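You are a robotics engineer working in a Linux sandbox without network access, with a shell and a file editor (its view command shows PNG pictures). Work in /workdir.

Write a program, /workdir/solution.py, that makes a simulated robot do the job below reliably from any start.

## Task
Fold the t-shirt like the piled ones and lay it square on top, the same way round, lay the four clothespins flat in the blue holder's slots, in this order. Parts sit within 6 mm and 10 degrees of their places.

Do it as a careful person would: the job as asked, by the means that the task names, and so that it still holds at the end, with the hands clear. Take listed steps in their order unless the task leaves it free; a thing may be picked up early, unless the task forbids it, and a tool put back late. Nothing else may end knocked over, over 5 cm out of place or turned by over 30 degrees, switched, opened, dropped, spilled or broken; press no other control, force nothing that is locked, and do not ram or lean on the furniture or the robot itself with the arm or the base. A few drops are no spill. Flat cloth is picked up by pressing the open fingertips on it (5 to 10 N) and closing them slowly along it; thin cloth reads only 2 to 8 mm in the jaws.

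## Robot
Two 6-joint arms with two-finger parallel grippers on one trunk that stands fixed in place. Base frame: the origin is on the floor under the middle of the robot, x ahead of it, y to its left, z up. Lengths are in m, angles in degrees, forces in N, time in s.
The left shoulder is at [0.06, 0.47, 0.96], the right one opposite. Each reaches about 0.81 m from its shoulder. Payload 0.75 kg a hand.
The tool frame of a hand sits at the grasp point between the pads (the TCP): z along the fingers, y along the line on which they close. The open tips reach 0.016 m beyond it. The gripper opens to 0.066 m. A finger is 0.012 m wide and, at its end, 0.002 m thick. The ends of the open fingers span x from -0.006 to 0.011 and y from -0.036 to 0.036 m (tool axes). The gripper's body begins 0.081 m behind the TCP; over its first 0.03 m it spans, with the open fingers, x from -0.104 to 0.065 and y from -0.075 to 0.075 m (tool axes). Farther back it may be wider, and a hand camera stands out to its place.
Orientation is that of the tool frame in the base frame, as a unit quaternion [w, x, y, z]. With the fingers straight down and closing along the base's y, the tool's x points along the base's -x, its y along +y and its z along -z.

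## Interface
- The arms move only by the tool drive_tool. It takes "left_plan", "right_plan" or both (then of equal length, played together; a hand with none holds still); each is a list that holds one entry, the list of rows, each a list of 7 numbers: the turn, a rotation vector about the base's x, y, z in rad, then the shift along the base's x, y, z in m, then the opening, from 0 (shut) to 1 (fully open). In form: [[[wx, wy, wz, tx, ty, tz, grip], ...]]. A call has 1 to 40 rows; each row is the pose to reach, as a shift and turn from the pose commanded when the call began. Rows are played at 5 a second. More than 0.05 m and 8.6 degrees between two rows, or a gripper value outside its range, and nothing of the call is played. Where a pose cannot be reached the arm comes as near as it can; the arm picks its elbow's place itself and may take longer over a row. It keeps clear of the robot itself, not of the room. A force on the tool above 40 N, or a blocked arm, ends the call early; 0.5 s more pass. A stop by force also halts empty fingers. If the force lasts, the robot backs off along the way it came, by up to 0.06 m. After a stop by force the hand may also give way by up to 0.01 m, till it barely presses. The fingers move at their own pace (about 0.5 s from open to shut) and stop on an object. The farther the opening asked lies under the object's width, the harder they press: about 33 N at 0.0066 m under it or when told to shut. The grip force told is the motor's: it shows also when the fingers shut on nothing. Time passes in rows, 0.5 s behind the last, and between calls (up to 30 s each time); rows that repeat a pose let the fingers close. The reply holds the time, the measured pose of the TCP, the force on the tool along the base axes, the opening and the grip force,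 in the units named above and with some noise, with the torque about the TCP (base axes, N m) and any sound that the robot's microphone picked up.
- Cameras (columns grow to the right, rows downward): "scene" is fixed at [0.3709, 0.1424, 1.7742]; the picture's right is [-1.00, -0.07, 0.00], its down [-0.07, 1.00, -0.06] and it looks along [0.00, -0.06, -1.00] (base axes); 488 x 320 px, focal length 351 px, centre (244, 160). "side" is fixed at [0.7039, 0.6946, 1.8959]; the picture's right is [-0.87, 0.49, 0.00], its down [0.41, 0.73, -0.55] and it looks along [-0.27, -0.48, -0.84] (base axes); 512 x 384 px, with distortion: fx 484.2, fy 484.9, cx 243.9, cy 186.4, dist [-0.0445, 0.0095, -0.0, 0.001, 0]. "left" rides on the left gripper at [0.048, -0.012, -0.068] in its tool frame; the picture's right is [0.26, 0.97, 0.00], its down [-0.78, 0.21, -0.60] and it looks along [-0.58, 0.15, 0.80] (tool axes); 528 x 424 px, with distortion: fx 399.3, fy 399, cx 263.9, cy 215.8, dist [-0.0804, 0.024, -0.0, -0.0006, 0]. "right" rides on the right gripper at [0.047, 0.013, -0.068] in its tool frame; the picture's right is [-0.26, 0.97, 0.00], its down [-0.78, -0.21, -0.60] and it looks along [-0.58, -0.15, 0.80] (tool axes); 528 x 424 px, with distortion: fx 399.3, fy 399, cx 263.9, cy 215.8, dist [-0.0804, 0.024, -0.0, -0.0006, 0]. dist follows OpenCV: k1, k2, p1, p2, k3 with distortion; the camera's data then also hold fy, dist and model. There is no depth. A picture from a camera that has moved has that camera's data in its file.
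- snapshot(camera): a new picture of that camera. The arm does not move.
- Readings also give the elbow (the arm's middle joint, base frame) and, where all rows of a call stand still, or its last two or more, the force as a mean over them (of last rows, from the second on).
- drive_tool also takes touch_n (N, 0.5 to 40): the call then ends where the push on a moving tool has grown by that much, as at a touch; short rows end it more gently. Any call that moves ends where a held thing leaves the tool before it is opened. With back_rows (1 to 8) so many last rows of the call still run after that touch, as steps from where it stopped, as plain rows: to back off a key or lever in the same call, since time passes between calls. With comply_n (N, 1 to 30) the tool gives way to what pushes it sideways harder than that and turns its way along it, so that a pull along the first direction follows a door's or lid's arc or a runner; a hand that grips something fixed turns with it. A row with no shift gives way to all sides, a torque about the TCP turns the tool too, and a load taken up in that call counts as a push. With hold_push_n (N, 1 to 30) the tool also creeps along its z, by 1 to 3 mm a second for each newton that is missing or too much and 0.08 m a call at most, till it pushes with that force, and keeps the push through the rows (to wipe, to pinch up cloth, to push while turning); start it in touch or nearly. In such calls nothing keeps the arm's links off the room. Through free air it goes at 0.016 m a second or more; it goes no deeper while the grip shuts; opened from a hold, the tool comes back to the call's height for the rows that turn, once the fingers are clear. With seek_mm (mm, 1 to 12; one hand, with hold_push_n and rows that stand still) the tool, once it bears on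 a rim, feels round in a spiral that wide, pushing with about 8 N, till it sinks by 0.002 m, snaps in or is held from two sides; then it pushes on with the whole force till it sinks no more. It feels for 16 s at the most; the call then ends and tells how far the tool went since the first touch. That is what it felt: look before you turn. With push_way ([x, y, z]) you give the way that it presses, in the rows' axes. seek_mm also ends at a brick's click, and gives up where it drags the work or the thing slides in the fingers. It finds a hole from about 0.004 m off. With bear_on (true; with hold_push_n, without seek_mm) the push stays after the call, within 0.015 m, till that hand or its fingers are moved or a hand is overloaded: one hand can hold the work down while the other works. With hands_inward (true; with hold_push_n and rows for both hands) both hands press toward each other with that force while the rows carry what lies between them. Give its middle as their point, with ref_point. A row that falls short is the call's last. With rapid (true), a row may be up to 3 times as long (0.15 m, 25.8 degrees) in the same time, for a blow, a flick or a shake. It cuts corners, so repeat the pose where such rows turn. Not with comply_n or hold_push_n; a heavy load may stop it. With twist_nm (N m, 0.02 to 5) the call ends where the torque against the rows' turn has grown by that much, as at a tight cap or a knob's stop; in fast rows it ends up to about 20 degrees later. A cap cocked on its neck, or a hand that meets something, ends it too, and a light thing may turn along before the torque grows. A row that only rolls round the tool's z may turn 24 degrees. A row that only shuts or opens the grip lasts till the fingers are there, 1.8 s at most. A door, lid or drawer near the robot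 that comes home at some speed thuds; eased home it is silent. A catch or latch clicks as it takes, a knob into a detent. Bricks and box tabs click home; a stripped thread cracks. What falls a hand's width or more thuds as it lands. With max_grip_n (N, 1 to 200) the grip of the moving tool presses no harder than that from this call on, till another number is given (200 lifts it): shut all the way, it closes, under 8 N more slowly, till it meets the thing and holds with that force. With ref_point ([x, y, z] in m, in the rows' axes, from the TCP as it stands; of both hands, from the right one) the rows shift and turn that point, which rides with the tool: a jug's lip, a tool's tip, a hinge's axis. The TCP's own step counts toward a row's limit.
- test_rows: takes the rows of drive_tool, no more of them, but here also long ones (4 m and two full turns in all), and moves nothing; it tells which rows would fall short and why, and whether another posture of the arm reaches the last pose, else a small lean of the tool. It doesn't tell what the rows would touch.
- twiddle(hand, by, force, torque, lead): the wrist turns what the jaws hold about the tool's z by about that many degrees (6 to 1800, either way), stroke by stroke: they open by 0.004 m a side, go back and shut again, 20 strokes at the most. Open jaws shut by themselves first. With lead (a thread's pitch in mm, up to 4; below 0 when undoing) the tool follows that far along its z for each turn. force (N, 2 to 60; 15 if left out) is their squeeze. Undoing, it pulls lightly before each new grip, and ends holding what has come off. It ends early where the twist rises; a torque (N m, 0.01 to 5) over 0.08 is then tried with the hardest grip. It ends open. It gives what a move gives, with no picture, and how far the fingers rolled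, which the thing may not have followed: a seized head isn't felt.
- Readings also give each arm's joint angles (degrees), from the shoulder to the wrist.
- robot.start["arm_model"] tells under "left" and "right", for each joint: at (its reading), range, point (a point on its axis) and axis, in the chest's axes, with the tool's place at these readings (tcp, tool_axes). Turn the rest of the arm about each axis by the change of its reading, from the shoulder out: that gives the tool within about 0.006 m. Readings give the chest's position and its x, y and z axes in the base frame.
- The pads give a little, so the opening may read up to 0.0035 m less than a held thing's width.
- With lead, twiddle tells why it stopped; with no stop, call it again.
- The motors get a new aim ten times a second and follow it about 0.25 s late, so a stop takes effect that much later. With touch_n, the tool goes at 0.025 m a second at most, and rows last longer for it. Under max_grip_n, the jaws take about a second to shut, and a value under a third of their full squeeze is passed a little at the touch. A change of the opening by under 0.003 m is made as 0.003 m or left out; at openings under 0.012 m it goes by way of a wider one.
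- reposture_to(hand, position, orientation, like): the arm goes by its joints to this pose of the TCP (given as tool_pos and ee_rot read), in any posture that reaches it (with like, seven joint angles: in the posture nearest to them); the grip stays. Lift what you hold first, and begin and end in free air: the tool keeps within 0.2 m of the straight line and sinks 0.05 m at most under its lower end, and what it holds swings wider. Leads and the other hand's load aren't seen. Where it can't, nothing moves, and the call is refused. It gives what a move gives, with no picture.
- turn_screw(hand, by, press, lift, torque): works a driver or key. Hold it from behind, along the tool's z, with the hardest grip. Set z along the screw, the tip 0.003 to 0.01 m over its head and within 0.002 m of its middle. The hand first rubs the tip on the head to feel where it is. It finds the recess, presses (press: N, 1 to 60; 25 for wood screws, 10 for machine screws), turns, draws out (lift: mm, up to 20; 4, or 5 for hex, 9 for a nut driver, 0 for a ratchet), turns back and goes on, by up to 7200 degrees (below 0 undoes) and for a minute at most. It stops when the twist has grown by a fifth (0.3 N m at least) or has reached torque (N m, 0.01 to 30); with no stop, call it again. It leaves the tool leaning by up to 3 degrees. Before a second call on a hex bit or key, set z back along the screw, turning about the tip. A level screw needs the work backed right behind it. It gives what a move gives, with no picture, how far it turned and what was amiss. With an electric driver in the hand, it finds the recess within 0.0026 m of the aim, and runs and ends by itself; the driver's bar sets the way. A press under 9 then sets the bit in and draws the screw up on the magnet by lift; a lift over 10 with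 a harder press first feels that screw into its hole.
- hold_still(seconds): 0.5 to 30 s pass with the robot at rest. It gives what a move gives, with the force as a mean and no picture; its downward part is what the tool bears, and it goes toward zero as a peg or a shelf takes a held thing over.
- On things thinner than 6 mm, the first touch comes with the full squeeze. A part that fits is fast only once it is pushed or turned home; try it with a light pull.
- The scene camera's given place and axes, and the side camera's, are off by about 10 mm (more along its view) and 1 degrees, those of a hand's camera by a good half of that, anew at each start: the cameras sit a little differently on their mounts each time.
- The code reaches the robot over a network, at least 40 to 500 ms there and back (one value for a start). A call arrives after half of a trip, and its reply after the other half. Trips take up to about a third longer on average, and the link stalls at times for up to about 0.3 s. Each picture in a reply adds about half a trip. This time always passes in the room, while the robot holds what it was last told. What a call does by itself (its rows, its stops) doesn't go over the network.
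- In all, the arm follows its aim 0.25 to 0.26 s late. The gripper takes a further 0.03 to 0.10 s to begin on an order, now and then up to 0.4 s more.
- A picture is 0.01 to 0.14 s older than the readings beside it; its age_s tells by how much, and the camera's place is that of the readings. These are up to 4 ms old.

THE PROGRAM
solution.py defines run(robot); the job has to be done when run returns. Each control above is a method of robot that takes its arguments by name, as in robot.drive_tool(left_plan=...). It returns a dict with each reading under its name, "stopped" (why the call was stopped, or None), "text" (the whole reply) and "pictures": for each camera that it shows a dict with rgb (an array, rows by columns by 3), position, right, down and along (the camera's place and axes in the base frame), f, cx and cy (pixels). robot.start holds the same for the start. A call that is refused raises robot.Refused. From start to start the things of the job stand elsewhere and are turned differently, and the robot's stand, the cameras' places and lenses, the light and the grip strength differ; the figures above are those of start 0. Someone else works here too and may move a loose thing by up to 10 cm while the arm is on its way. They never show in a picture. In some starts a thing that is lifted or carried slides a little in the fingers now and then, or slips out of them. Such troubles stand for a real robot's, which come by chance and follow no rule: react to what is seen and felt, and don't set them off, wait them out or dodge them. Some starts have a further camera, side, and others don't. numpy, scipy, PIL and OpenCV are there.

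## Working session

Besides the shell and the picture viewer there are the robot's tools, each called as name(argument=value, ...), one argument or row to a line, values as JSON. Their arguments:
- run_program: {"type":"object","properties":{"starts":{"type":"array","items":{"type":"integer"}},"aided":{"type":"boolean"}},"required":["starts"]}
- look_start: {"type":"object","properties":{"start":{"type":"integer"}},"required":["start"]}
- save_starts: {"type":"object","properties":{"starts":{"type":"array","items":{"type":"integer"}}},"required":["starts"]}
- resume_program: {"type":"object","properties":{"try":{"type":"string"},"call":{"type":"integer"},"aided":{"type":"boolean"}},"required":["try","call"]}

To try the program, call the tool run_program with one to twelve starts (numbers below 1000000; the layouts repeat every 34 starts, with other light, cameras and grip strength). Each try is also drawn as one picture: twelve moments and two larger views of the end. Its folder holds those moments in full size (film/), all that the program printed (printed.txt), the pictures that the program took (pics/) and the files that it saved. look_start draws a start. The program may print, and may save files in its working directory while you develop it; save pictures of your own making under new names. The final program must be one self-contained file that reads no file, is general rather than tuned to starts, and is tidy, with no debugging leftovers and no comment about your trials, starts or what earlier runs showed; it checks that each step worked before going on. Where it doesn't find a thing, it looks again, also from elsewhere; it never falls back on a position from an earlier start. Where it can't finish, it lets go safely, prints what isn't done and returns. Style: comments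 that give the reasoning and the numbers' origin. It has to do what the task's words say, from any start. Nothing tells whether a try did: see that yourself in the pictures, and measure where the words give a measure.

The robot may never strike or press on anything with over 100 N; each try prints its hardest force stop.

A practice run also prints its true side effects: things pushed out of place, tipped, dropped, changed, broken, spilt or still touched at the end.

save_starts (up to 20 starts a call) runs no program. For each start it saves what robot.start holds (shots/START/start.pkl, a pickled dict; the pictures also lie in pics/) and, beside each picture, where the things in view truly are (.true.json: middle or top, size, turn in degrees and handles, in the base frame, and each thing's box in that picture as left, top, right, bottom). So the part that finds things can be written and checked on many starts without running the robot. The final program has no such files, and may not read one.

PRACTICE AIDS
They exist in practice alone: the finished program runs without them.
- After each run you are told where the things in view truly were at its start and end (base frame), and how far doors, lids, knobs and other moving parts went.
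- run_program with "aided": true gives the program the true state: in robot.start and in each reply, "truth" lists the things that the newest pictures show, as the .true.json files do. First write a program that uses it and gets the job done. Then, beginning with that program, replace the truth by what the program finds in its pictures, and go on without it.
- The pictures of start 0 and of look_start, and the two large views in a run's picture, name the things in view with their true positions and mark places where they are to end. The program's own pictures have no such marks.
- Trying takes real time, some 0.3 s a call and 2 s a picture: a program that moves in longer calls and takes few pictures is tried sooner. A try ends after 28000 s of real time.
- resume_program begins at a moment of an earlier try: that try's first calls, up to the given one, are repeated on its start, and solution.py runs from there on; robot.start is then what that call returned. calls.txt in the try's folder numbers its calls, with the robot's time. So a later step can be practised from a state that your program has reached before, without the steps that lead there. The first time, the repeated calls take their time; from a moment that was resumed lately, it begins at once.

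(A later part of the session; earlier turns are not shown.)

View /workdir/pics/a.png

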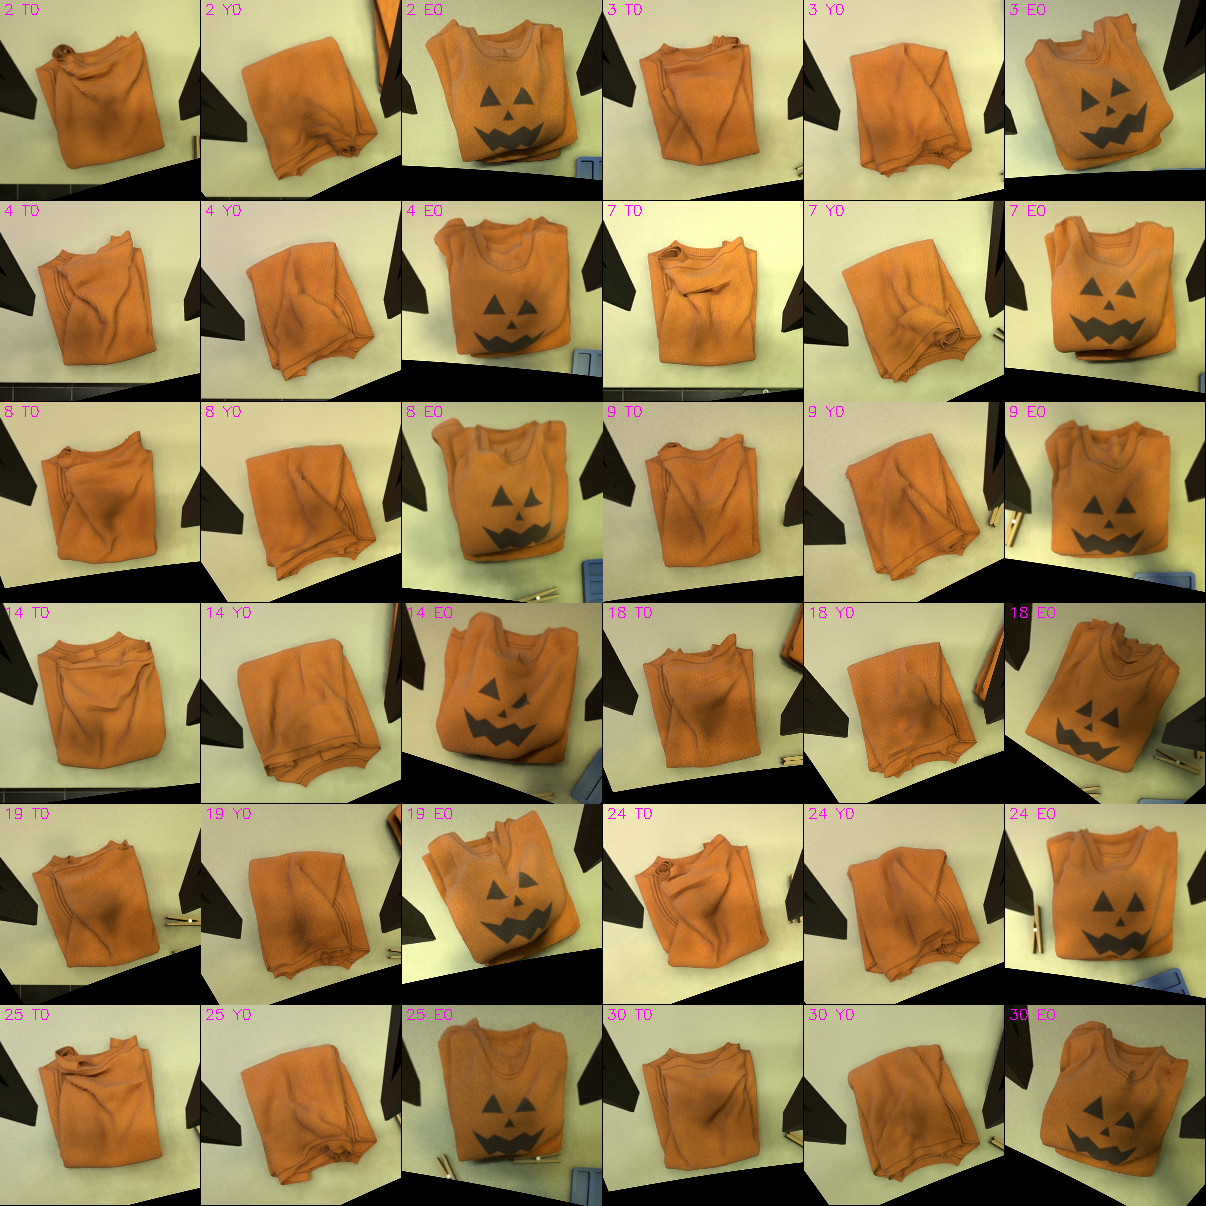

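```bash
cd /workdir && ls && ls dev && wc -l dev/*.py && cat dev/f1_geom.py dev/f2_cam.py dev/f3_arm.py
```

```text
build.py
chain.py
crop.py
dev
ids.json
lay.py
layouts.txt
log.txt
m.py
mock.py
mockall.sh
mont.py
off.py
old
pics
runs
shots
show.py
solution.py
start0
t.py
base.py
cam.py
dbg.py
e1.py
e2.py
e3.py
e4.py
e5.py
f1_geom.py
f2_cam.py
f3_arm.py
f4_calib.py
f5_find.py
f6_survey.py
f7_cloth.py
f8_pins.py
kin.py
vars.py
x1.py
x2.py
x3.py
x4.py
x5.py
x6.py
x7.py
x8.py
xc.py
xd.py
xe.py
y1.py
y2.py
y3.py
y4.py
y5.py
   114 dev/base.py
    90 dev/cam.py
    53 dev/dbg.py
    22 dev/e1.py
    53 dev/e2.py
    45 dev/e3.py
    16 dev/e4.py
    26 dev/e5.py
   141 dev/f1_geom.py
   155 dev/f2_cam.py
   242 dev/f3_arm.py
    43 dev/f4_calib.py
   138 dev/f5_find.py
    72 dev/f6_survey.py
   351 dev/f7_cloth.py
   140 dev/f8_pins.py
    17 dev/kin.py
     1 dev/vars.py
    44 dev/x1.py
    15 dev/x2.py
    81 dev/x3.py
    31 dev/x4.py
   120 dev/x5.py
   143 dev/x6.py
    39 dev/x7.py
    72 dev/x8.py
    92 dev/xc.py
    49 dev/xd.py
    70 dev/xe.py
    27 dev/y1.py
    27 dev/y2.py
    50 dev/y3.py
    48 dev/y4.py
    21 dev/y5.py
  2648 total
from collections import namedtuple
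from functools import cached_property

import cv2
import numpy as np
from scipy.optimize import least_squares
from scipy.spatial.transform import Rotation

# ---------------------------------------------------------------- geometry
# Metres throughout. Headings and leans are in degrees, joint angles in radians.

TABLE = 0.74                                  # height of the table top
UP = np.array([0.0, 0.0, 1.0])
DOWN = np.diag([-1.0, 1.0, -1.0])             # tool axes, fingers down and closing along y
TIP = np.array([0.003, 0.0, 0.016])           # middle of the fingers' ends, tool frame
FULL_GAP = 0.066


class Unfinished(Exception):
    """A step that could not be done."""


def unit(heading):
    """Level unit vector with this heading."""
    return np.array([np.cos(np.radians(heading)), np.sin(np.radians(heading)), 0.0])


def heading_of(v):
    return float(np.degrees(np.arctan2(v[1], v[0])))


def wrap(angle, period=360.0):
    return (angle + period / 2) % period - period / 2


def turn(rotvec):
    return Rotation.from_rotvec(rotvec).as_matrix()


def rotvec(R):
    return Rotation.from_matrix(R).as_rotvec()


def about_y(a):
    return np.array([[np.cos(a), 0, np.sin(a)], [0, 1, 0], [-np.sin(a), 0, np.cos(a)]])


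def about_z(a):
    return np.array([[np.cos(a), -np.sin(a), 0], [np.sin(a), np.cos(a), 0], [0, 0, 1]])


def tipped(lean, toward):
    """The turn that swings downward fingers by `lean` toward a heading."""
    return turn(unit(toward - 90) * np.radians(lean))


def tool_axes(yaw, lean=0.0, toward=None):
    """Fingers down, the camera facing `yaw`, the jaws closing across it; then leaned."""
    return tipped(lean, yaw if toward is None else toward) @ about_z(np.radians(yaw)) @ DOWN


def blend(R0, R1, share):
    return turn(rotvec(R1 @ R0.T) * share) @ R0


class Frame:
    """A place on the table: u runs along its heading, v to the left of that."""

    def __init__(self, x, y, yaw):
        self.origin, self.yaw = np.array([x, y, TABLE]), yaw
        self.u, self.v = unit(yaw), unit(yaw + 90)

    def __call__(self, u, v, height=0.0):
        return self.origin + u * self.u + v * self.v + height * UP

    def local(self, points):
        return (np.asarray(points) - self.origin) @ np.stack([self.u, self.v], 1)

    def grid(self, half, step, height=0.0):
        """A level square of points round the origin: rows along u, columns along v."""
        line = np.arange(-round(half / step), round(half / step) + 1) * step
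        return self(line[:, None, None], line[:, None], height)

    def shifted(self, u, v, yaw=0.0):
        return frame_at(self(u, v), self.yaw + yaw)


def frame_at(point, yaw):
    return Frame(point[0], point[1], yaw)


def between(a, b, share):
    return frame_at(a.origin + (b.origin - a.origin) * share, a.yaw + wrap(b.yaw - a.yaw) * share)


def apart(a, b):
    """Distance of two points as seen from above."""
    return float(np.hypot(a[0] - b[0], a[1] - b[1]))


def nearest(frames, point, within):
    frame = min(frames, key=lambda frame: apart(frame.origin, point), default=None)
    return frame if frame and apart(frame.origin, point) < within else None


def signed_distance(points, polygon):
    """Distance of 2-D points from an anticlockwise polygon, negative inside."""
    side = np.roll(polygon, -1, 0) - polygon
    to = points[:, None] - polygon
    off = to - np.clip((to * side).sum(-1) / (side * side).sum(-1), 0, 1)[..., None] * side
    size = np.linalg.norm(off, axis=-1)
    each, k = np.arange(len(points)), size.argmin(1)
    return size[each, k] * np.sign(side[k, 1] * off[each, k, 0] - side[k, 0] * off[each, k, 1])


def box(length, width):
    """An anticlockwise rectangle about the origin."""
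    return np.array([[1, -1], [1, 1], [-1, 1], [-1, -1]]) * [length / 2, width / 2]


def hull(points):
    """The anticlockwise convex polygon round points, as seen from above."""
    return cv2.convexHull(np.array(points, np.float32)[:, :2].copy())[:, 0].astype(float)


def mirrored(half):
    """An anticlockwise polygon from its left half, given from back to front."""
    return np.array([(u, -v) for u, v in half] + [(u, v) for u, v in half[::-1] if v])


def robust_fit(misses, doubt, scales):
    """Least squares whose misses count less beyond each scale in turn; `doubt` holds the unknowns near 0."""
    x, doubt = np.zeros(len(doubt)), np.asarray(doubt)
    for scale in scales:
        for _ in range(4):
            miss = misses(x)
            slope = np.stack([misses(x + step) - miss for step in np.eye(len(x)) * 1e-5], 1) / 1e-5
            weight = 1 / (1 + (miss / scale) ** 2) / scale ** 2
            x = x - np.linalg.solve(slope.T @ (slope * weight[:, None]) + np.diag(doubt ** -2.0),
                                    slope.T @ (weight * miss) + x / doubt ** 2)
    return x
# ---------------------------------------------------------------- pictures

class Picture:
    """An image with its lens and the camera's place and axes (right, down, along)."""

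    def __init__(self, data):
        self.rgb = data["rgb"]
        self.K = np.array([[data["f"], 0, data["cx"]], [0, data.get("fy", data["f"]), data["cy"]], [0, 0, 1]])
        self.dist = np.array(data.get("dist", np.zeros(5)), float)
        self.place = np.array(data["position"], float)
        self.axes = Rotation.from_matrix(np.stack([data["right"], data["down"], data["along"]], 1)).as_matrix()
        self.hidden = np.zeros(self.rgb.shape[:2], bool)       # what the fingers cover

    def rays(self, pixels):
        """Rays through pixels, in the camera's own axes."""
        if not len(pixels):
            return np.zeros((0, 3))
        flat = cv2.undistortPoints(np.asarray(pixels, float).reshape(-1, 1, 2), self.K, self.dist).reshape(-1, 2)
        return np.c_[flat, np.ones(len(flat))]

    def pixels(self, points):
        seen = (np.asarray(points) - self.place) @ self.axes
        depth = np.maximum(seen[..., 2], 1e-3)
        x, y = seen[..., 0] / depth, seen[..., 1] / depth
        k1, k2, p1, p2, k3 = self.dist
        r2 = np.minimum(x * x + y * y, 1.5)            # the polynomial folds back far outside the frame
        gain = 1 + k1 * r2 + k2 * r2 ** 2 + k3 * r2 ** 3
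        x, y = (x * gain + 2 * p1 * x * y + p2 * (r2 + 2 * x * x),
                y * gain + 2 * p2 * x * y + p1 * (r2 + 2 * y * y))
        return np.clip(np.stack([x, y], -1) * self.K.diagonal()[:2] + self.K[:2, 2], -1e4, 1e4)

    def on_plane(self, pixels, z):
        return meet_plane(self.place, self.rays(pixels) @ self.axes.T, z)

    def sample(self, image, points):
        """What an image of this picture's size shows at a grid of points; 0 outside it."""
        at = self.pixels(points).astype(np.float32)
        return cv2.remap(image.astype(np.float32), at[..., 0], at[..., 1], cv2.INTER_LINEAR)

    def without(self, frame, polygon, height):
        """This picture, with an upright prism in it counted as hidden."""
        corners = self.pixels(np.array([frame(u, v, h) for u, v in polygon for h in (0, height)]))
        mask = cv2.fillConvexPoly(np.zeros(self.hidden.shape, np.uint8), cv2.convexHull(corners.astype(np.int32)), 1)
        self.hidden = self.hidden | grown(mask, 9)
        return self

    @cached_property
    def kinds(self):
        """Masks of cloth, holder, wood and bare table.

        Ratios of colours keep their values in shadow. In redness, cloth gives over 0.15, the table
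        under 0.03 and the pins 0.06 to 0.1 more than the table. Only the holder is more blue than red.
        """
        r, g, b = cv2.split(cv2.GaussianBlur(self.rgb.astype(np.float32), (0, 0), 0.8))
        redness, blueness = (r - g) / (r + g + 30), (b - r) / (b + r + 30)
        cloth, holder = (redness > 0.125) & (r > 50), blueness > 0.05
        table = (redness < 0.07) & (g > 50) & ~holder
        wood = redness > (np.median(redness[table]) if table.any() else 0.0) + 0.04
        wood &= ~grown(opened(redness > 0.17, 9), 9)           # cloth, with its blurred edge
        kinds = {"cloth": cloth, "holder": holder, "wood": wood, "table": table}
        return {kind: opened(mask, 3) & ~self.hidden for kind, mask in kinds.items()}

    def rim(self, kind):
        """Pixels along the line where a kind of thing meets bare table."""
        by_table = grown(self.kinds["table"], 7)
        by_table[:2], by_table[-2:], by_table[:, :2], by_table[:, -2:] = 0, 0, 0, 0
        found = [np.zeros((0, 2))]
        for contour in contours(self.kinds[kind], 150):
            along = np.roll(contour, -3, 0) - np.roll(contour, 3, 0)
            along = along / np.maximum(np.linalg.norm(along, axis=1), 1e-6)[:, None]
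            # A contour runs through a thing's last pixels, about half a pixel inside its edge.
            edge = contour + 0.4 * np.c_[-along[:, 1], along[:, 0]]
            found.append(edge[by_table[contour[:, 1], contour[:, 0]]])
        return np.concatenate(found)

    def cloth_edge(self, near, inward, height):
        """The point on a line through `near` where bare table gives way to cloth, or None if that does not show."""
        line, u = frame_at(near, inward), np.arange(-0.035, 0.035, 0.0005)
        points = line(u[:, None, None], np.linspace(-0.006, 0.006, 7)[:, None], height)
        cloth, table = (self.sample(self.kinds[kind], points).mean(1) > 0.5 for kind in ("cloth", "table"))
        first = cloth.argmax()
        if cloth[first] and table[max(first - 24, 0):first].any():     # up to 12 mm of deep shadow may lie between
            return line(u[first], 0)


def meet_plane(place, rays, z):
    return place + rays * ((z - place[2]) / np.minimum(rays[:, 2], -1e-3))[:, None]


def grown(mask, size):
    return cv2.dilate(mask.astype(np.uint8), np.ones((size, size), np.uint8)) > 0


def opened(mask, size):
    return cv2.morphologyEx(mask.astype(np.uint8), cv2.MORPH_OPEN, np.ones((size, size), np.uint8)) > 0


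def contours(mask, least_area):
    found = cv2.findContours(mask.astype(np.uint8), cv2.RETR_EXTERNAL, cv2.CHAIN_APPROX_NONE)[0]
    return [contour[:, 0] for contour in found if cv2.contourArea(contour) > least_area]


def thinned(points, most):
    return points[np.linspace(0, len(points) - 1, min(most, len(points))).astype(int)]


# The last 30 mm of a finger as the hand camera sees it (tool frame, y counted from the pad).
FINGER = np.array([[0.0134, 0.0144, -0.014], [0.008, -0.0002, 0.016],
                   [-0.0021, -0.0003, 0.016], [-0.0125, 0.0023, -0.014]])


def finger_mask(picture, mount, gap):
    """The pixels that the fingers cover: their edges run on straight to the picture's border."""
    mask = np.zeros(picture.rgb.shape[:2], np.uint8)
    for side in (-1, 1):
        seen = ((FINGER + [0, gap / 2, 0]) * [1, side, 1] - mount[0]) @ mount[1]
        corners = picture.pixels(picture.place + seen @ picture.axes.T)
        corners[[0, 3]] += 12 * (corners[[0, 3]] - corners[[1, 2]])
        cv2.fillPoly(mask, [corners.astype(np.int32)], 1)
    return grown(mask, 9)


def fit_mount(picture, place, axes, gap):
    """The hand camera's true place and axes in the tool frame, from the dark fingers' outline.

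    Also gives how many outline pixels lie within 1.5 px of the fitted fingers.
    """
    value = cv2.GaussianBlur(picture.rgb.max(2).astype(np.float32), (0, 0), 0.8)
    high, low = cv2.dilate(value, np.ones((9, 9))), cv2.erode(value, np.ones((9, 9)))
    dark = (value < 75) | ((high - low > 70) & (value < (high + low) / 2) & (low < 60))
    rim = np.concatenate(contours(opened(dark, 3), 3000) + [np.zeros((0, 2), int)])
    rim = rim[(high[rim[:, 1], rim[:, 0]] > 110) & (rim.min(1) > 3) & (rim[:, 0] < value.shape[1] - 4)]
    if len(rim) < 100:
        return place, axes, 0
    seen, focal = picture.rays(rim)[:, :2], picture.K[0, 0]

    def view(x, points):
        p = (points - place - x[:3]) @ turn(x[3:]) @ axes
        return p[:, :2] / p[:, 2:]

    def misses(x, seen):
        both = np.array([signed_distance(seen, view(x, (FINGER + [0, gap / 2, 0]) * [1, s, 1])[::-s])
                         for s in (-1, 1)])
        return both[abs(both).argmin(0), np.arange(len(seen))] * focal

    x = np.zeros(6)
    for gate, scale in ((60, 10), (25, 5), (10, 2), (4, 1)):
        tips = view(x, np.array([[0, -gap / 2, TIP[2]], [0, gap / 2, TIP[2]]]))
        near = np.linalg.norm(seen[:, None] - tips, axis=-1).min(1) * focal < 85
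        used = seen[near & (abs(misses(x, seen)) < gate)]
        # Two fingertips fix the camera's place far better than its turn, which is held back.
        x = least_squares(lambda x: np.r_[misses(x, used), x[:3] / 0.005, x[3:] / 0.003], x,
                          loss="soft_l1", f_scale=scale, x_scale=0.005).x
    return place + x[:3], turn(x[3:]) @ axes, int((abs(misses(x, used)) < 1.5).sum())

# ---------------------------------------------------------------- arms

# Both arms, from robot.start["arm_model"]: the shoulder turns and pitches, the elbow
# pitches, the wrist rolls, pitches and rolls. The rolls of the left arm are mirrored.
SHOULDER = {"left": np.array([0.06, 0.47, 0.96]), "right": np.array([0.06, -0.47, 0.96])}
MIRROR = {"left": -1.0, "right": 1.0}
UPPER_ARM, FOREARM, HAND = np.array([0.06, 0.0, 0.3]), 0.3, 0.2
SHOULDER_STOP = np.radians(70)


def forward(side, q):
    """Fingertip and tool axes at six joint angles."""
    m = MIRROR[side]
    upper = about_z(m * q[0]) @ about_y(q[1])
    fore = upper @ about_y(q[2])
    R = fore @ about_z(m * q[3]) @ about_y(q[4]) @ about_z(m * q[5])
    return SHOULDER[side] + upper @ UPPER_ARM + fore[:, 2] * FOREARM + R @ (TIP + HAND * UP), R


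def inverse(side, tip, R, near):
    """Joint angles for a pose, with the elbow up and the wrist's two rolls close to those of `near`."""
    m = MIRROR[side]
    wrist = tip - R @ (TIP + HAND * UP) - SHOULDER[side]
    swing, out = np.arctan2(wrist[1], wrist[0]), np.hypot(wrist[0], wrist[1])
    a, b, crook = np.linalg.norm(UPPER_ARM), FOREARM, np.arctan2(UPPER_ARM[0], UPPER_ARM[2])
    bend = np.arccos(np.clip((wrist @ wrist - a * a - b * b) / (2 * a * b), -1, 1))
    pitch = np.arctan2(out, wrist[2]) - np.arctan2(b * np.sin(bend), a + b * np.cos(bend)) - crook
    W = (about_z(swing) @ about_y(pitch + bend + crook) @ about_z(m * near[3])).T @ R
    # With the wrist straight to within a few degrees the pose says nothing of the forearm's roll: it stays.
    x, y = W[:2, 2]
    roll = np.arctan2(2 * x * y, x * x - y * y + max(0.06 ** 2 - x * x - y * y, 0)) / 2
    W = about_z(roll).T @ W
    nod = np.arctan2(W[0, 2], W[2, 2])
    W = about_y(nod).T @ W
    last = near[5] + wrap(m * np.arctan2(W[1, 0], W[0, 0]) - near[5], 2 * np.pi)
    return np.array([m * swing, pitch, bend + crook, near[3] + m * roll, nod, last])


# Friction makes each joint stop short of its command by about this much, in the way it last moved.
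DEAD_BAND = np.radians([0.35, 0.58, 0.42, 0.22, 0.22, 0.35])
ROW_STEP, ROW_TURN = 0.036, 6.5        # leaves room under drive_tool's 0.05 m and 8.6 degrees for the above


class Arm:
    """One arm, moved in true fingertip poses: its joints' errors and friction are allowed for."""

    def __init__(self, robot, side, reading):
        self.robot, self.side = robot, side
        self.reading = reading         # the newest readings, shared by both arms
        self.grip = float(np.clip(self.gap / FULL_GAP, 0, 1))
        self.offsets = np.zeros(6)     # true minus read joint angles
        self.shift = np.zeros(3)       # true minus told place of the shoulder
        self.slack = np.zeros(6)       # how far each joint's command is ahead of the joint
        self.mount = None              # the hand camera's place and axes in the tool frame, once calibrated

    @property
    def gap(self):
        return self.reading[self.side + "_finger_gap"]

    @property
    def force(self):
        return np.array(self.reading[self.side + "_contact_force"])

    def read_pose(self):
        w, x, y, z = self.reading[self.side + "_ee_rot"]
        R = Rotation.from_quat([x, y, z, w]).as_matrix()
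        return np.array(self.reading[self.side + "_tool_pos"]) + R @ TIP, R

    @property
    def joints(self):
        told = np.radians(self.reading[self.side + "_joint angles"])[[0, 1, 3, 4, 5, 6]]
        return inverse(self.side, *self.read_pose(), told)      # finer than the told angles

    def pose_at(self, q):
        """The true pose at read joint angles."""
        tip, R = forward(self.side, q + self.offsets)
        return tip + self.shift, R

    def joints_at(self, tip, R, near):
        return inverse(self.side, tip - self.shift, R, near + self.offsets) - self.offsets

    @property
    def tip(self):
        return self.pose_at(self.joints)[0]

    @property
    def axes(self):
        return self.pose_at(self.joints)[1]

    def away(self, point):
        """The heading from the shoulder to a point."""
        return heading_of(point - SHOULDER[self.side])

    def distance(self, point):
        return apart(point, SHOULDER[self.side])

    def easy_yaw(self, point, yaw):
        """Of `yaw` and its opposite, the one that keeps the last joint far from its stops."""
        return self.away(point) + wrap(yaw - self.away(point), 180)

    def spare(self, tip, R):
        """How much farther out the wrist could go. Low down, the shoulder's stop sets the limit."""
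        wrist = tip - R @ (TIP + HAND * UP) - SHOULDER[self.side] - self.shift
        out, height = np.hypot(wrist[0], wrist[1]), wrist[2]
        elbow = about_y(SHOULDER_STOP + self.offsets[1]) @ UPPER_ARM
        if height < 0.09:
            return elbow[0] + np.sqrt(max(FOREARM ** 2 - (height - elbow[2]) ** 2, 0)) - out - 0.004
        return np.linalg.norm(UPPER_ARM) + FOREARM - 0.008 - np.hypot(out, height)

    def first_reachable(self, poses, margin=0.015):
        """The first of some poses with this much reach to spare, else the one with the most."""
        return max(poses, key=lambda pose: min(self.spare(*pose), margin))

    def reaching(self, tip, R):
        """This pose, its fingers swung as little as it takes toward the slant that reaches farthest."""
        farthest = tipped(64, self.away(tip)) @ -UP
        axis = np.cross(R[:, 2], farthest)
        swing = axis / max(np.linalg.norm(axis), 1e-9) * np.arctan2(np.linalg.norm(axis), R[:, 2] @ farthest)
        return self.first_reachable([(tip, turn(swing * share) @ R) for share in np.linspace(0, 1, 65)], 0.012)

    def rows_for(self, poses, grips):
        """drive_tool's rows for true poses; the joint commands and slack that they end on; where each joint last turned."""
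        q, slack, rows = self.joints, self.slack, []
        tip0, R0 = forward(self.side, q + slack)
        last, last_R, turned_at = tip0 - R0 @ TIP, R0, q
        for pose, opening in zip(poses, grips):
            goal = self.joints_at(*pose, q)
            ahead = np.where(abs(goal - q) > np.radians(0.04), np.sign(goal - q) * DEAD_BAND, slack)
            turned_at = np.where(ahead * slack <= 0, q, turned_at)
            q, slack = goal, ahead
            tip, R = forward(self.side, q + slack)
            # Where friction or a joint's stop asks for more than one row may do, later rows catch up.
            step, swing = tip - R @ TIP - last, rotvec(R @ last_R.T)
            last = last + step * min(1, 0.048 / max(np.linalg.norm(step), 1e-9))
            last_R = turn(swing * min(1, np.radians(8.3) / max(np.linalg.norm(swing), 1e-9))) @ last_R
            rows.append([*rotvec(last_R @ R0.T), *(last - tip0 + R0 @ TIP), opening])
        return rows, (q + slack, slack, turned_at)

    def note_slack(self, command, slack, turned_at):
        """A joint that has clearly moved on trails by its whole dead band; any other by what is left over."""
        moving = (self.joints - turned_at) * np.sign(slack) > np.radians(0.3)
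        self.slack = np.where(moving, slack, np.clip(command - self.joints, -DEAD_BAND, DEAD_BAND))

    def send(self, rows, **options):
        return play({self: rows}, **options)

    def move(self, way, grip=None, pace=1.0, **options):
        return move({self: way}, grip, pace, **options)

    def set_gap(self, gap, **options):
        """Open or shut the jaws where they are. A call may end early as cloth shifts in them, so it is repeated."""
        for _ in range(3):
            if self.send([[0] * 6 + [min(gap / FULL_GAP, 1)]] * 2, **options):
                break

    def lower(self, tip, R, heights):
        """Down to these heights over a pose, a call each: every step takes out the last one's error
        without a joint having to turn back."""
        for height in heights:
            self.move([(tip + UP * height, R)])

    def travel(self, tip, R, grip=None):
        """Through free air by the joints, which keeps the wrist's rolls off their stops, and not lower than need be."""
        start, goal = self.joints, self.joints_at(tip, R, np.zeros(6))
        way, floor = [], min(self.tip[2], tip[2])
        for share in np.linspace(0, 1, int(np.degrees(abs(goal - start)).max() / 12) + 2)[1:]:
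            point, axes = self.pose_at(start + (goal - start) * share)
            way.append((np.r_[point[:2], max(point[2], floor)], axes))
        return self.move(way, grip)

    def rise(self, height):
        """Straight up to at least this height over the table."""
        tip = np.r_[self.tip[:2], TABLE + height]
        if tip[2] > self.tip[2] + 0.005:
            self.move([self.reaching(tip, self.axes)])

    def park(self):
        """Out of the other arm's way and of the cameras' view."""
        self.rise(0.14)
        self.travel(SHOULDER[self.side] + [0.26, -0.02 * MIRROR[self.side], 0.06], tool_axes(0), 1.0)

    def look(self):
        """A new picture from the hand camera, placed where the camera truly is."""
        self.reading.update(self.robot.snapshot(camera=self.side))
        picture = Picture(self.reading["pictures"][self.side])
        tip, R = self.read_pose()
        picture.side, picture.joints, picture.gap = self.side, self.joints, self.gap
        picture.given_mount = R.T @ (picture.place - tip) + TIP, R.T @ picture.axes
        if self.mount:
            picture.place, picture.axes = self.camera_at(picture.joints)
            picture.hidden = finger_mask(picture, self.mount, self.gap)
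        return picture

    def camera_at(self, q):
        tip, R = self.pose_at(q)
        return tip + R @ (self.mount[0] - TIP), R @ self.mount[1]

    def view(self, spot, distance, yaw, lean=-15, grip=1.0):
        """A picture that shows a spot from this distance, in the part that the open fingers leave free.

        The spot lies 25 degrees off the fingers' way, so a lean of -25 looks straight down.
        """
        camera = self.mount[0] - TIP if self.mount else np.array([0.045, 0.012 * MIRROR[self.side], -0.084])
        sight = camera + ([0.006, 0, 0] - camera) * distance / 0.093       # between the fingertips, just short of them
        choice = [tipped(more, self.away(spot)) @ tool_axes(yaw, lean) for more in range(0, 61, 2)]
        self.travel(*self.first_reachable([(spot - R @ sight, R) for R in choice], 0.02), grip)
        return self.look()


def play(plans, **options):
    """Play each arm's rows of turn, shift and opening together. True if they ran to their end."""
    lead = next(iter(plans))
    lead.reading.update(lead.robot.drive_tool(
        **{arm.side + "_plan": [np.array(rows, float).tolist()] for arm, rows in plans.items()}, **options))
    for arm, rows in plans.items():
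        arm.grip = float(rows[-1][6])
        if lead.reading["stopped"]:
            arm.slack = np.zeros(6)    # a stop sets the command to where the tool got
    return not lead.reading["stopped"]


def move(ways, grip=None, pace=1.0, **options):
    """Take arms through poses (tip, axes) in step and in straight lines; the opening goes evenly to `grip`."""
    poses = {arm: [(arm.tip, arm.axes)] for arm in ways}
    for goals in zip(*ways.values()):
        legs = [(arm, *poses[arm][-1], *goal) for arm, goal in zip(ways, goals)]
        n = 1
        for _, tip0, R0, tip, R in legs:
            swing = np.linalg.norm(rotvec(R @ R0.T))
            rows = max((np.linalg.norm(tip - tip0) + TIP[2] * swing) / ROW_STEP, np.degrees(swing) / ROW_TURN)
            n = max(n, int(rows / pace) + 1)
        for arm, tip0, R0, tip, R in legs:
            poses[arm] += [(tip0 + (tip - tip0) * k / n, blend(R0, R, k / n)) for k in range(1, n + 1)]
    count = len(next(iter(poses.values())))
    grips = {arm: np.linspace(arm.grip, arm.grip if grip is None else grip, count) for arm in ways}
    for first in range(1, count, 40):
        plans = {arm: arm.rows_for(poses[arm][first:first + 40], grips[arm][first:]) for arm in ways}
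        if not play({arm: rows for arm, (rows, _) in plans.items()}, **options):
            return False
        for arm, (_, end) in plans.items():
            arm.note_slack(*end)
    return True
```

```bash
cd /workdir && cat dev/f4_calib.py dev/f5_find.py
```

```text
# ---------------------------------------------------------------- the flat shirt, and calibration on it

# Half the outline of the flat shirt as (u from the hem, v from its middle line), measured in the
# hand camera's pictures: hem corner, armpit, the cuff's two ends, shoulder, collar, nape.
SHIRT = mirrored([(0.0, 0.166), (0.265, 0.166), (0.250, 0.204), (0.342, 0.261), (0.3995, 0.163),
                  (0.438, 0.067), (0.449, 0.054), (0.436, 0.026), (0.434, 0.0)])
RIM = 0.003                            # height of the flat shirt's rim

# What is expected of each unknown: six joint offsets, the hand camera's turn about the fingertips,
# and the fingertip's error at HOME. The readings are good to a few millimetres there, whatever the offsets.
ARM_DOUBT = np.r_[np.radians([0.8, 0.6, 0.7, 2.5, 2.5, 2.5, 0.4, 0.4, 0.05]), 0.0025, 0.0015, 0.0025]
HOME = inverse("right", np.array([0.48, -0.42, 0.78]), DOWN, np.zeros(6))


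def calibrate(arms, pictures, shirt):
    """Fit the arms' errors, and the shirt's place, to hand pictures of the flat shirt.

    The offsets, a few degrees at the wrist, hardly change during a job, so one fit serves all of it.
    Returns the shirt's frame and each picture's median miss.
    """
    mounts = {arm: max((fit_mount(p, *p.given_mount, p.gap) for p in pictures if p.side == arm.side),
                       key=lambda fitted: fitted[2]) for arm in arms}
    by_side = {arm.side: arm for arm in arms}
    for p in pictures:
        p.hidden = finger_mask(p, mounts[by_side[p.side]], p.gap)
    rims = [p.rays(thinned(p.rim("cloth"), 80)) for p in pictures]

    def misses(x):
        """Sets the arms' errors. For each picture, how far its rim then lies off the outline, as an angle."""
        for arm, own in zip(arms, x[3:].reshape(len(arms), -1)):
            arm.offsets, tilt = own[:6], turn(own[6:9])
            arm.shift = own[9:] + forward(arm.side, HOME)[0] - forward(arm.side, HOME + arm.offsets)[0]
            arm.mount = TIP + tilt @ (mounts[arm][0] - TIP), tilt @ mounts[arm][1]
        frame, found = shirt.shifted(x[0], x[1], np.degrees(x[2])), []
        for p, rays in zip(pictures, rims):
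            place, axes = by_side[p.side].camera_at(p.joints)
            points = meet_plane(place, rays @ axes.T, TABLE + RIM)
            found.append(signed_distance(frame.local(points), SHIRT) / np.linalg.norm(points - place, axis=1))
        return found

    doubt = np.concatenate([[0.05, 0.05, 0.1]] + [ARM_DOUBT] * len(arms))
    x = robust_fit(lambda x: np.concatenate(misses(x)), doubt, (0.1, 0.05, 0.025, 0.012, 0.008))
    return shirt.shifted(x[0], x[1], np.degrees(x[2])), [np.median(abs(miss)) for miss in misses(x) if len(miss)]
# ---------------------------------------------------------------- finding things

# Lengths and widths, measured in the hand camera's pictures. A pin's and a slot's u runs along
# them, the holder's across its slots, and the pile's toward the collars.
PIN, PIN_TOP = box(0.084, 0.016), 0.016
HOLDER, HOLDER_TOP = box(0.132, 0.106), 0.013
SLOT_PITCH, SLOT_FLOOR = 0.0333, 0.006
PILE = mirrored([(-0.112, 0.0), (-0.109, 0.06), (-0.102, 0.082), (-0.09, 0.088), (0.0, 0.0915), (0.088, 0.09),
                 (0.099, 0.065), (0.109, 0.048), (0.098, 0.02), (0.096, 0.0)])
PILE_TOP, PILE_RIM = 0.042, 0.03       # its height, and that of the upper shirt's rounded edge
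WORKSPACE, WORKSPACE_HALF = Frame(0.5, 0.1, 0), 0.65       # a square that holds all the table within reach


def match_shape(inside, outside, area, step, polygon, band, yaws):
    """How well a shape fits at each cell of a map round the frame `area`, and at each yaw.

    The score is the mean of `inside` within the shape plus that of `outside` in a band round it.
    Returns a function that gives the best frame and its score, and then strikes that place out.
    """
    plain = Frame(0, 0, 0)
    cells = plain.grid(np.linalg.norm(polygon, axis=1).max() + band + step, step)
    scores = []
    for yaw in yaws:
        off = signed_distance(Frame(0, 0, yaw).local(cells.reshape(-1, 3)), polygon).reshape(len(cells), -1)
        parts = (inside, off <= 0), (outside, (off > band / 3) & (off <= band))
        scores.append(sum(cv2.filter2D(image, -1, (part / part.sum()).astype(np.float32),
                                       borderType=cv2.BORDER_CONSTANT) for image, part in parts))
    best, which = np.max(scores, 0), np.argmax(scores, 0)
    places = area.grid(len(best) // 2 * step, step)

    def next_best():
        cell = np.unravel_index(best.argmax(), best.shape)
        frame, score = frame_at(places[cell], area.yaw + yaws[which[cell]]), float(best[cell])
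        best[(abs(frame.local(places)) < abs(polygon).max(0) * 1.5).all(-1)] = -1
        return frame, score

    return next_best


def evidence(pictures, kind, points):
    """A map that is 1 where the pictures show a kind of thing, -1 on bare table and 0 where neither is seen."""
    maps = [p.sample(p.kinds[kind] * 1.0 - (p.kinds["table"] & ~p.kinds[kind]), points) for p in pictures]
    return np.sum(maps, 0) / np.maximum(np.sum(np.abs(maps), 0), 1)


def fit_outline(pictures, kind, frame, polygon, heights, gate=0.025, reach=1.0, stretch=(0.0, 0.0)):
    """Move a frame till an upright prism in it has the outline that the pictures show within `reach` of it.

    `stretch` is the share by which the prism's length and width may differ. The frame that is returned
    has the fitted `outline`, and as `support` the length of it that is seen to fit to 4 mm.
    """
    rim = np.concatenate([[p.on_plane(p.rim(kind), TABLE + h) for h in heights] for p in pictures], 1)
    rim = rim[:, np.linalg.norm(frame.local(rim[0]), axis=1) < reach]

    def moved(x):
        fitted = frame.shifted(x[0], x[1], np.degrees(x[2]))
        fitted.outline = polygon * (1 + x[3:])
        return fitted

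    def misses(fitted, rim):
        return np.min([signed_distance(fitted.local(level), fitted.outline) for level in rim], 0)

    rim = rim[:, abs(misses(moved(np.zeros(5)), rim)) < gate]
    used = rim[:, thinned(np.arange(rim.shape[1]), 250)]
    doubt = np.r_[gate, gate, 0.15, np.maximum(stretch, 1e-4)]
    fitted = moved(robust_fit(lambda x: misses(moved(x), used), doubt, (gate * 0.6, gate * 0.25, 0.003)))
    fitting = rim[0, abs(misses(fitted, rim)) < 0.004]
    fitted.support = len(np.unique((fitting // 0.005), axis=0)) * 0.004    # a line runs about 4 mm through a 5 mm cell
    return fitted


def locate(pictures, kind, polygon, height, yaws, least, step=0.006, ignored=None):
    """The frame where a shape fits the pictures best, or None if its score is under `least`.

    A shape in full view scores 2. `ignored` is the frame of a flat shirt that is left out of the search.
    """
    points = WORKSPACE.grid(WORKSPACE_HALF, step, height)
    seen = evidence(pictures, kind, points)
    if ignored:
        seen[signed_distance(ignored.local(points.reshape(-1, 3)), SHIRT).reshape(seen.shape) < 0.02] = -1
    frame, score = match_shape(seen, -seen, WORKSPACE, step, polygon, 5 * step, yaws)()
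    return frame if score > least else None


def find_shirt(pictures):
    """The flat shirt's frame, at the middle of its hem and pointing to its collar, or None."""
    middle = np.array([0.22, 0.0])
    if frame := locate(pictures, "cloth", SHIRT - middle, RIM, range(-45, 46, 5), 0.8, 0.008):
        return fit_outline(pictures, "cloth", frame, SHIRT - middle, [RIM]).shifted(*-middle)


def find_pile(pictures, shirt):
    """The pile's rough frame, which may be the wrong way round, or None."""
    return locate(pictures, "cloth", PILE, PILE_RIM, range(-90, 90, 5), 1.45, ignored=shirt)


def find_holder(pictures):
    """The holder's frame, or None."""
    if frame := locate(pictures, "holder", HOLDER, 0.008, range(-90, 90, 6), 1.1, 0.004):
        return fit_outline(pictures, "holder", frame, HOLDER, [0.001, HOLDER_TOP])


def slots_of(holder):
    return [holder.shifted(SLOT_PITCH * k, 0, 90) for k in (-1.5, -0.5, 0.5, 1.5)]


def measure_pin(picture, pin, height):
    """The middle and axis of the wood round a frame, or None unless that has a pin's size."""
    step = 0.0005
    for _ in range(4):
        wood = picture.sample(picture.kinds["wood"], pin.grid(0.06, step, height + PIN_TOP / 2)) > 0.5
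        line = np.linspace(-0.06, 0.06, len(wood))
        wood[:, abs(line) > 0.0145] = False
        rows = np.flatnonzero(wood.any(1))
        rows = max(np.split(rows, np.flatnonzero(np.diff(rows) * step > 0.004) + 1), key=len)
        if wood[rows].sum() * step ** 2 < 0.0006:              # half of what a pin covers
            return None
        low, high = line[wood[rows].argmax(1)], -line[wood[rows, ::-1].argmax(1)]
        # Medians over each half are not misled by the end of a neighbour.
        back, front = (np.median(half) for half in np.array_split((low + high) / 2, 2))
        length = (rows[-1] - rows[0]) * step
        swing = np.degrees(np.arctan2(front - back, length / 2))
        pin = pin.shifted((line[rows[0]] + line[rows[-1]]) / 2, (back + front) / 2, swing)
    straight = np.percentile(abs(low + high) / 2, 65) < 0.0025
    return pin if straight and 0.074 < length < 0.104 and 0.011 < np.median(high - low) < 0.025 else None


def find_pins(picture, near, half, height=0.0):
    """Frames of the pins that show whole within `half` of a point, lying `height` above the table."""
    area, kinds = frame_at(near, 0), picture.kinds
    wood, clear = (picture.sample(mask, area.grid(half, 0.002, height + PIN_TOP / 2))
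                   for mask in (kinds["wood"], grown(kinds["table"] | kinds["holder"], 5) & ~kinds["wood"]))
    next_best, pins = match_shape(wood, clear, area, 0.002, PIN, 0.014, range(-90, 90, 6)), []
    while (match := next_best())[1] > 1.25:
        pin = measure_pin(picture, match[0], height)
        if pin and not nearest(pins, pin.origin, 0.018):
            pins.append(pin)
    return pins
```

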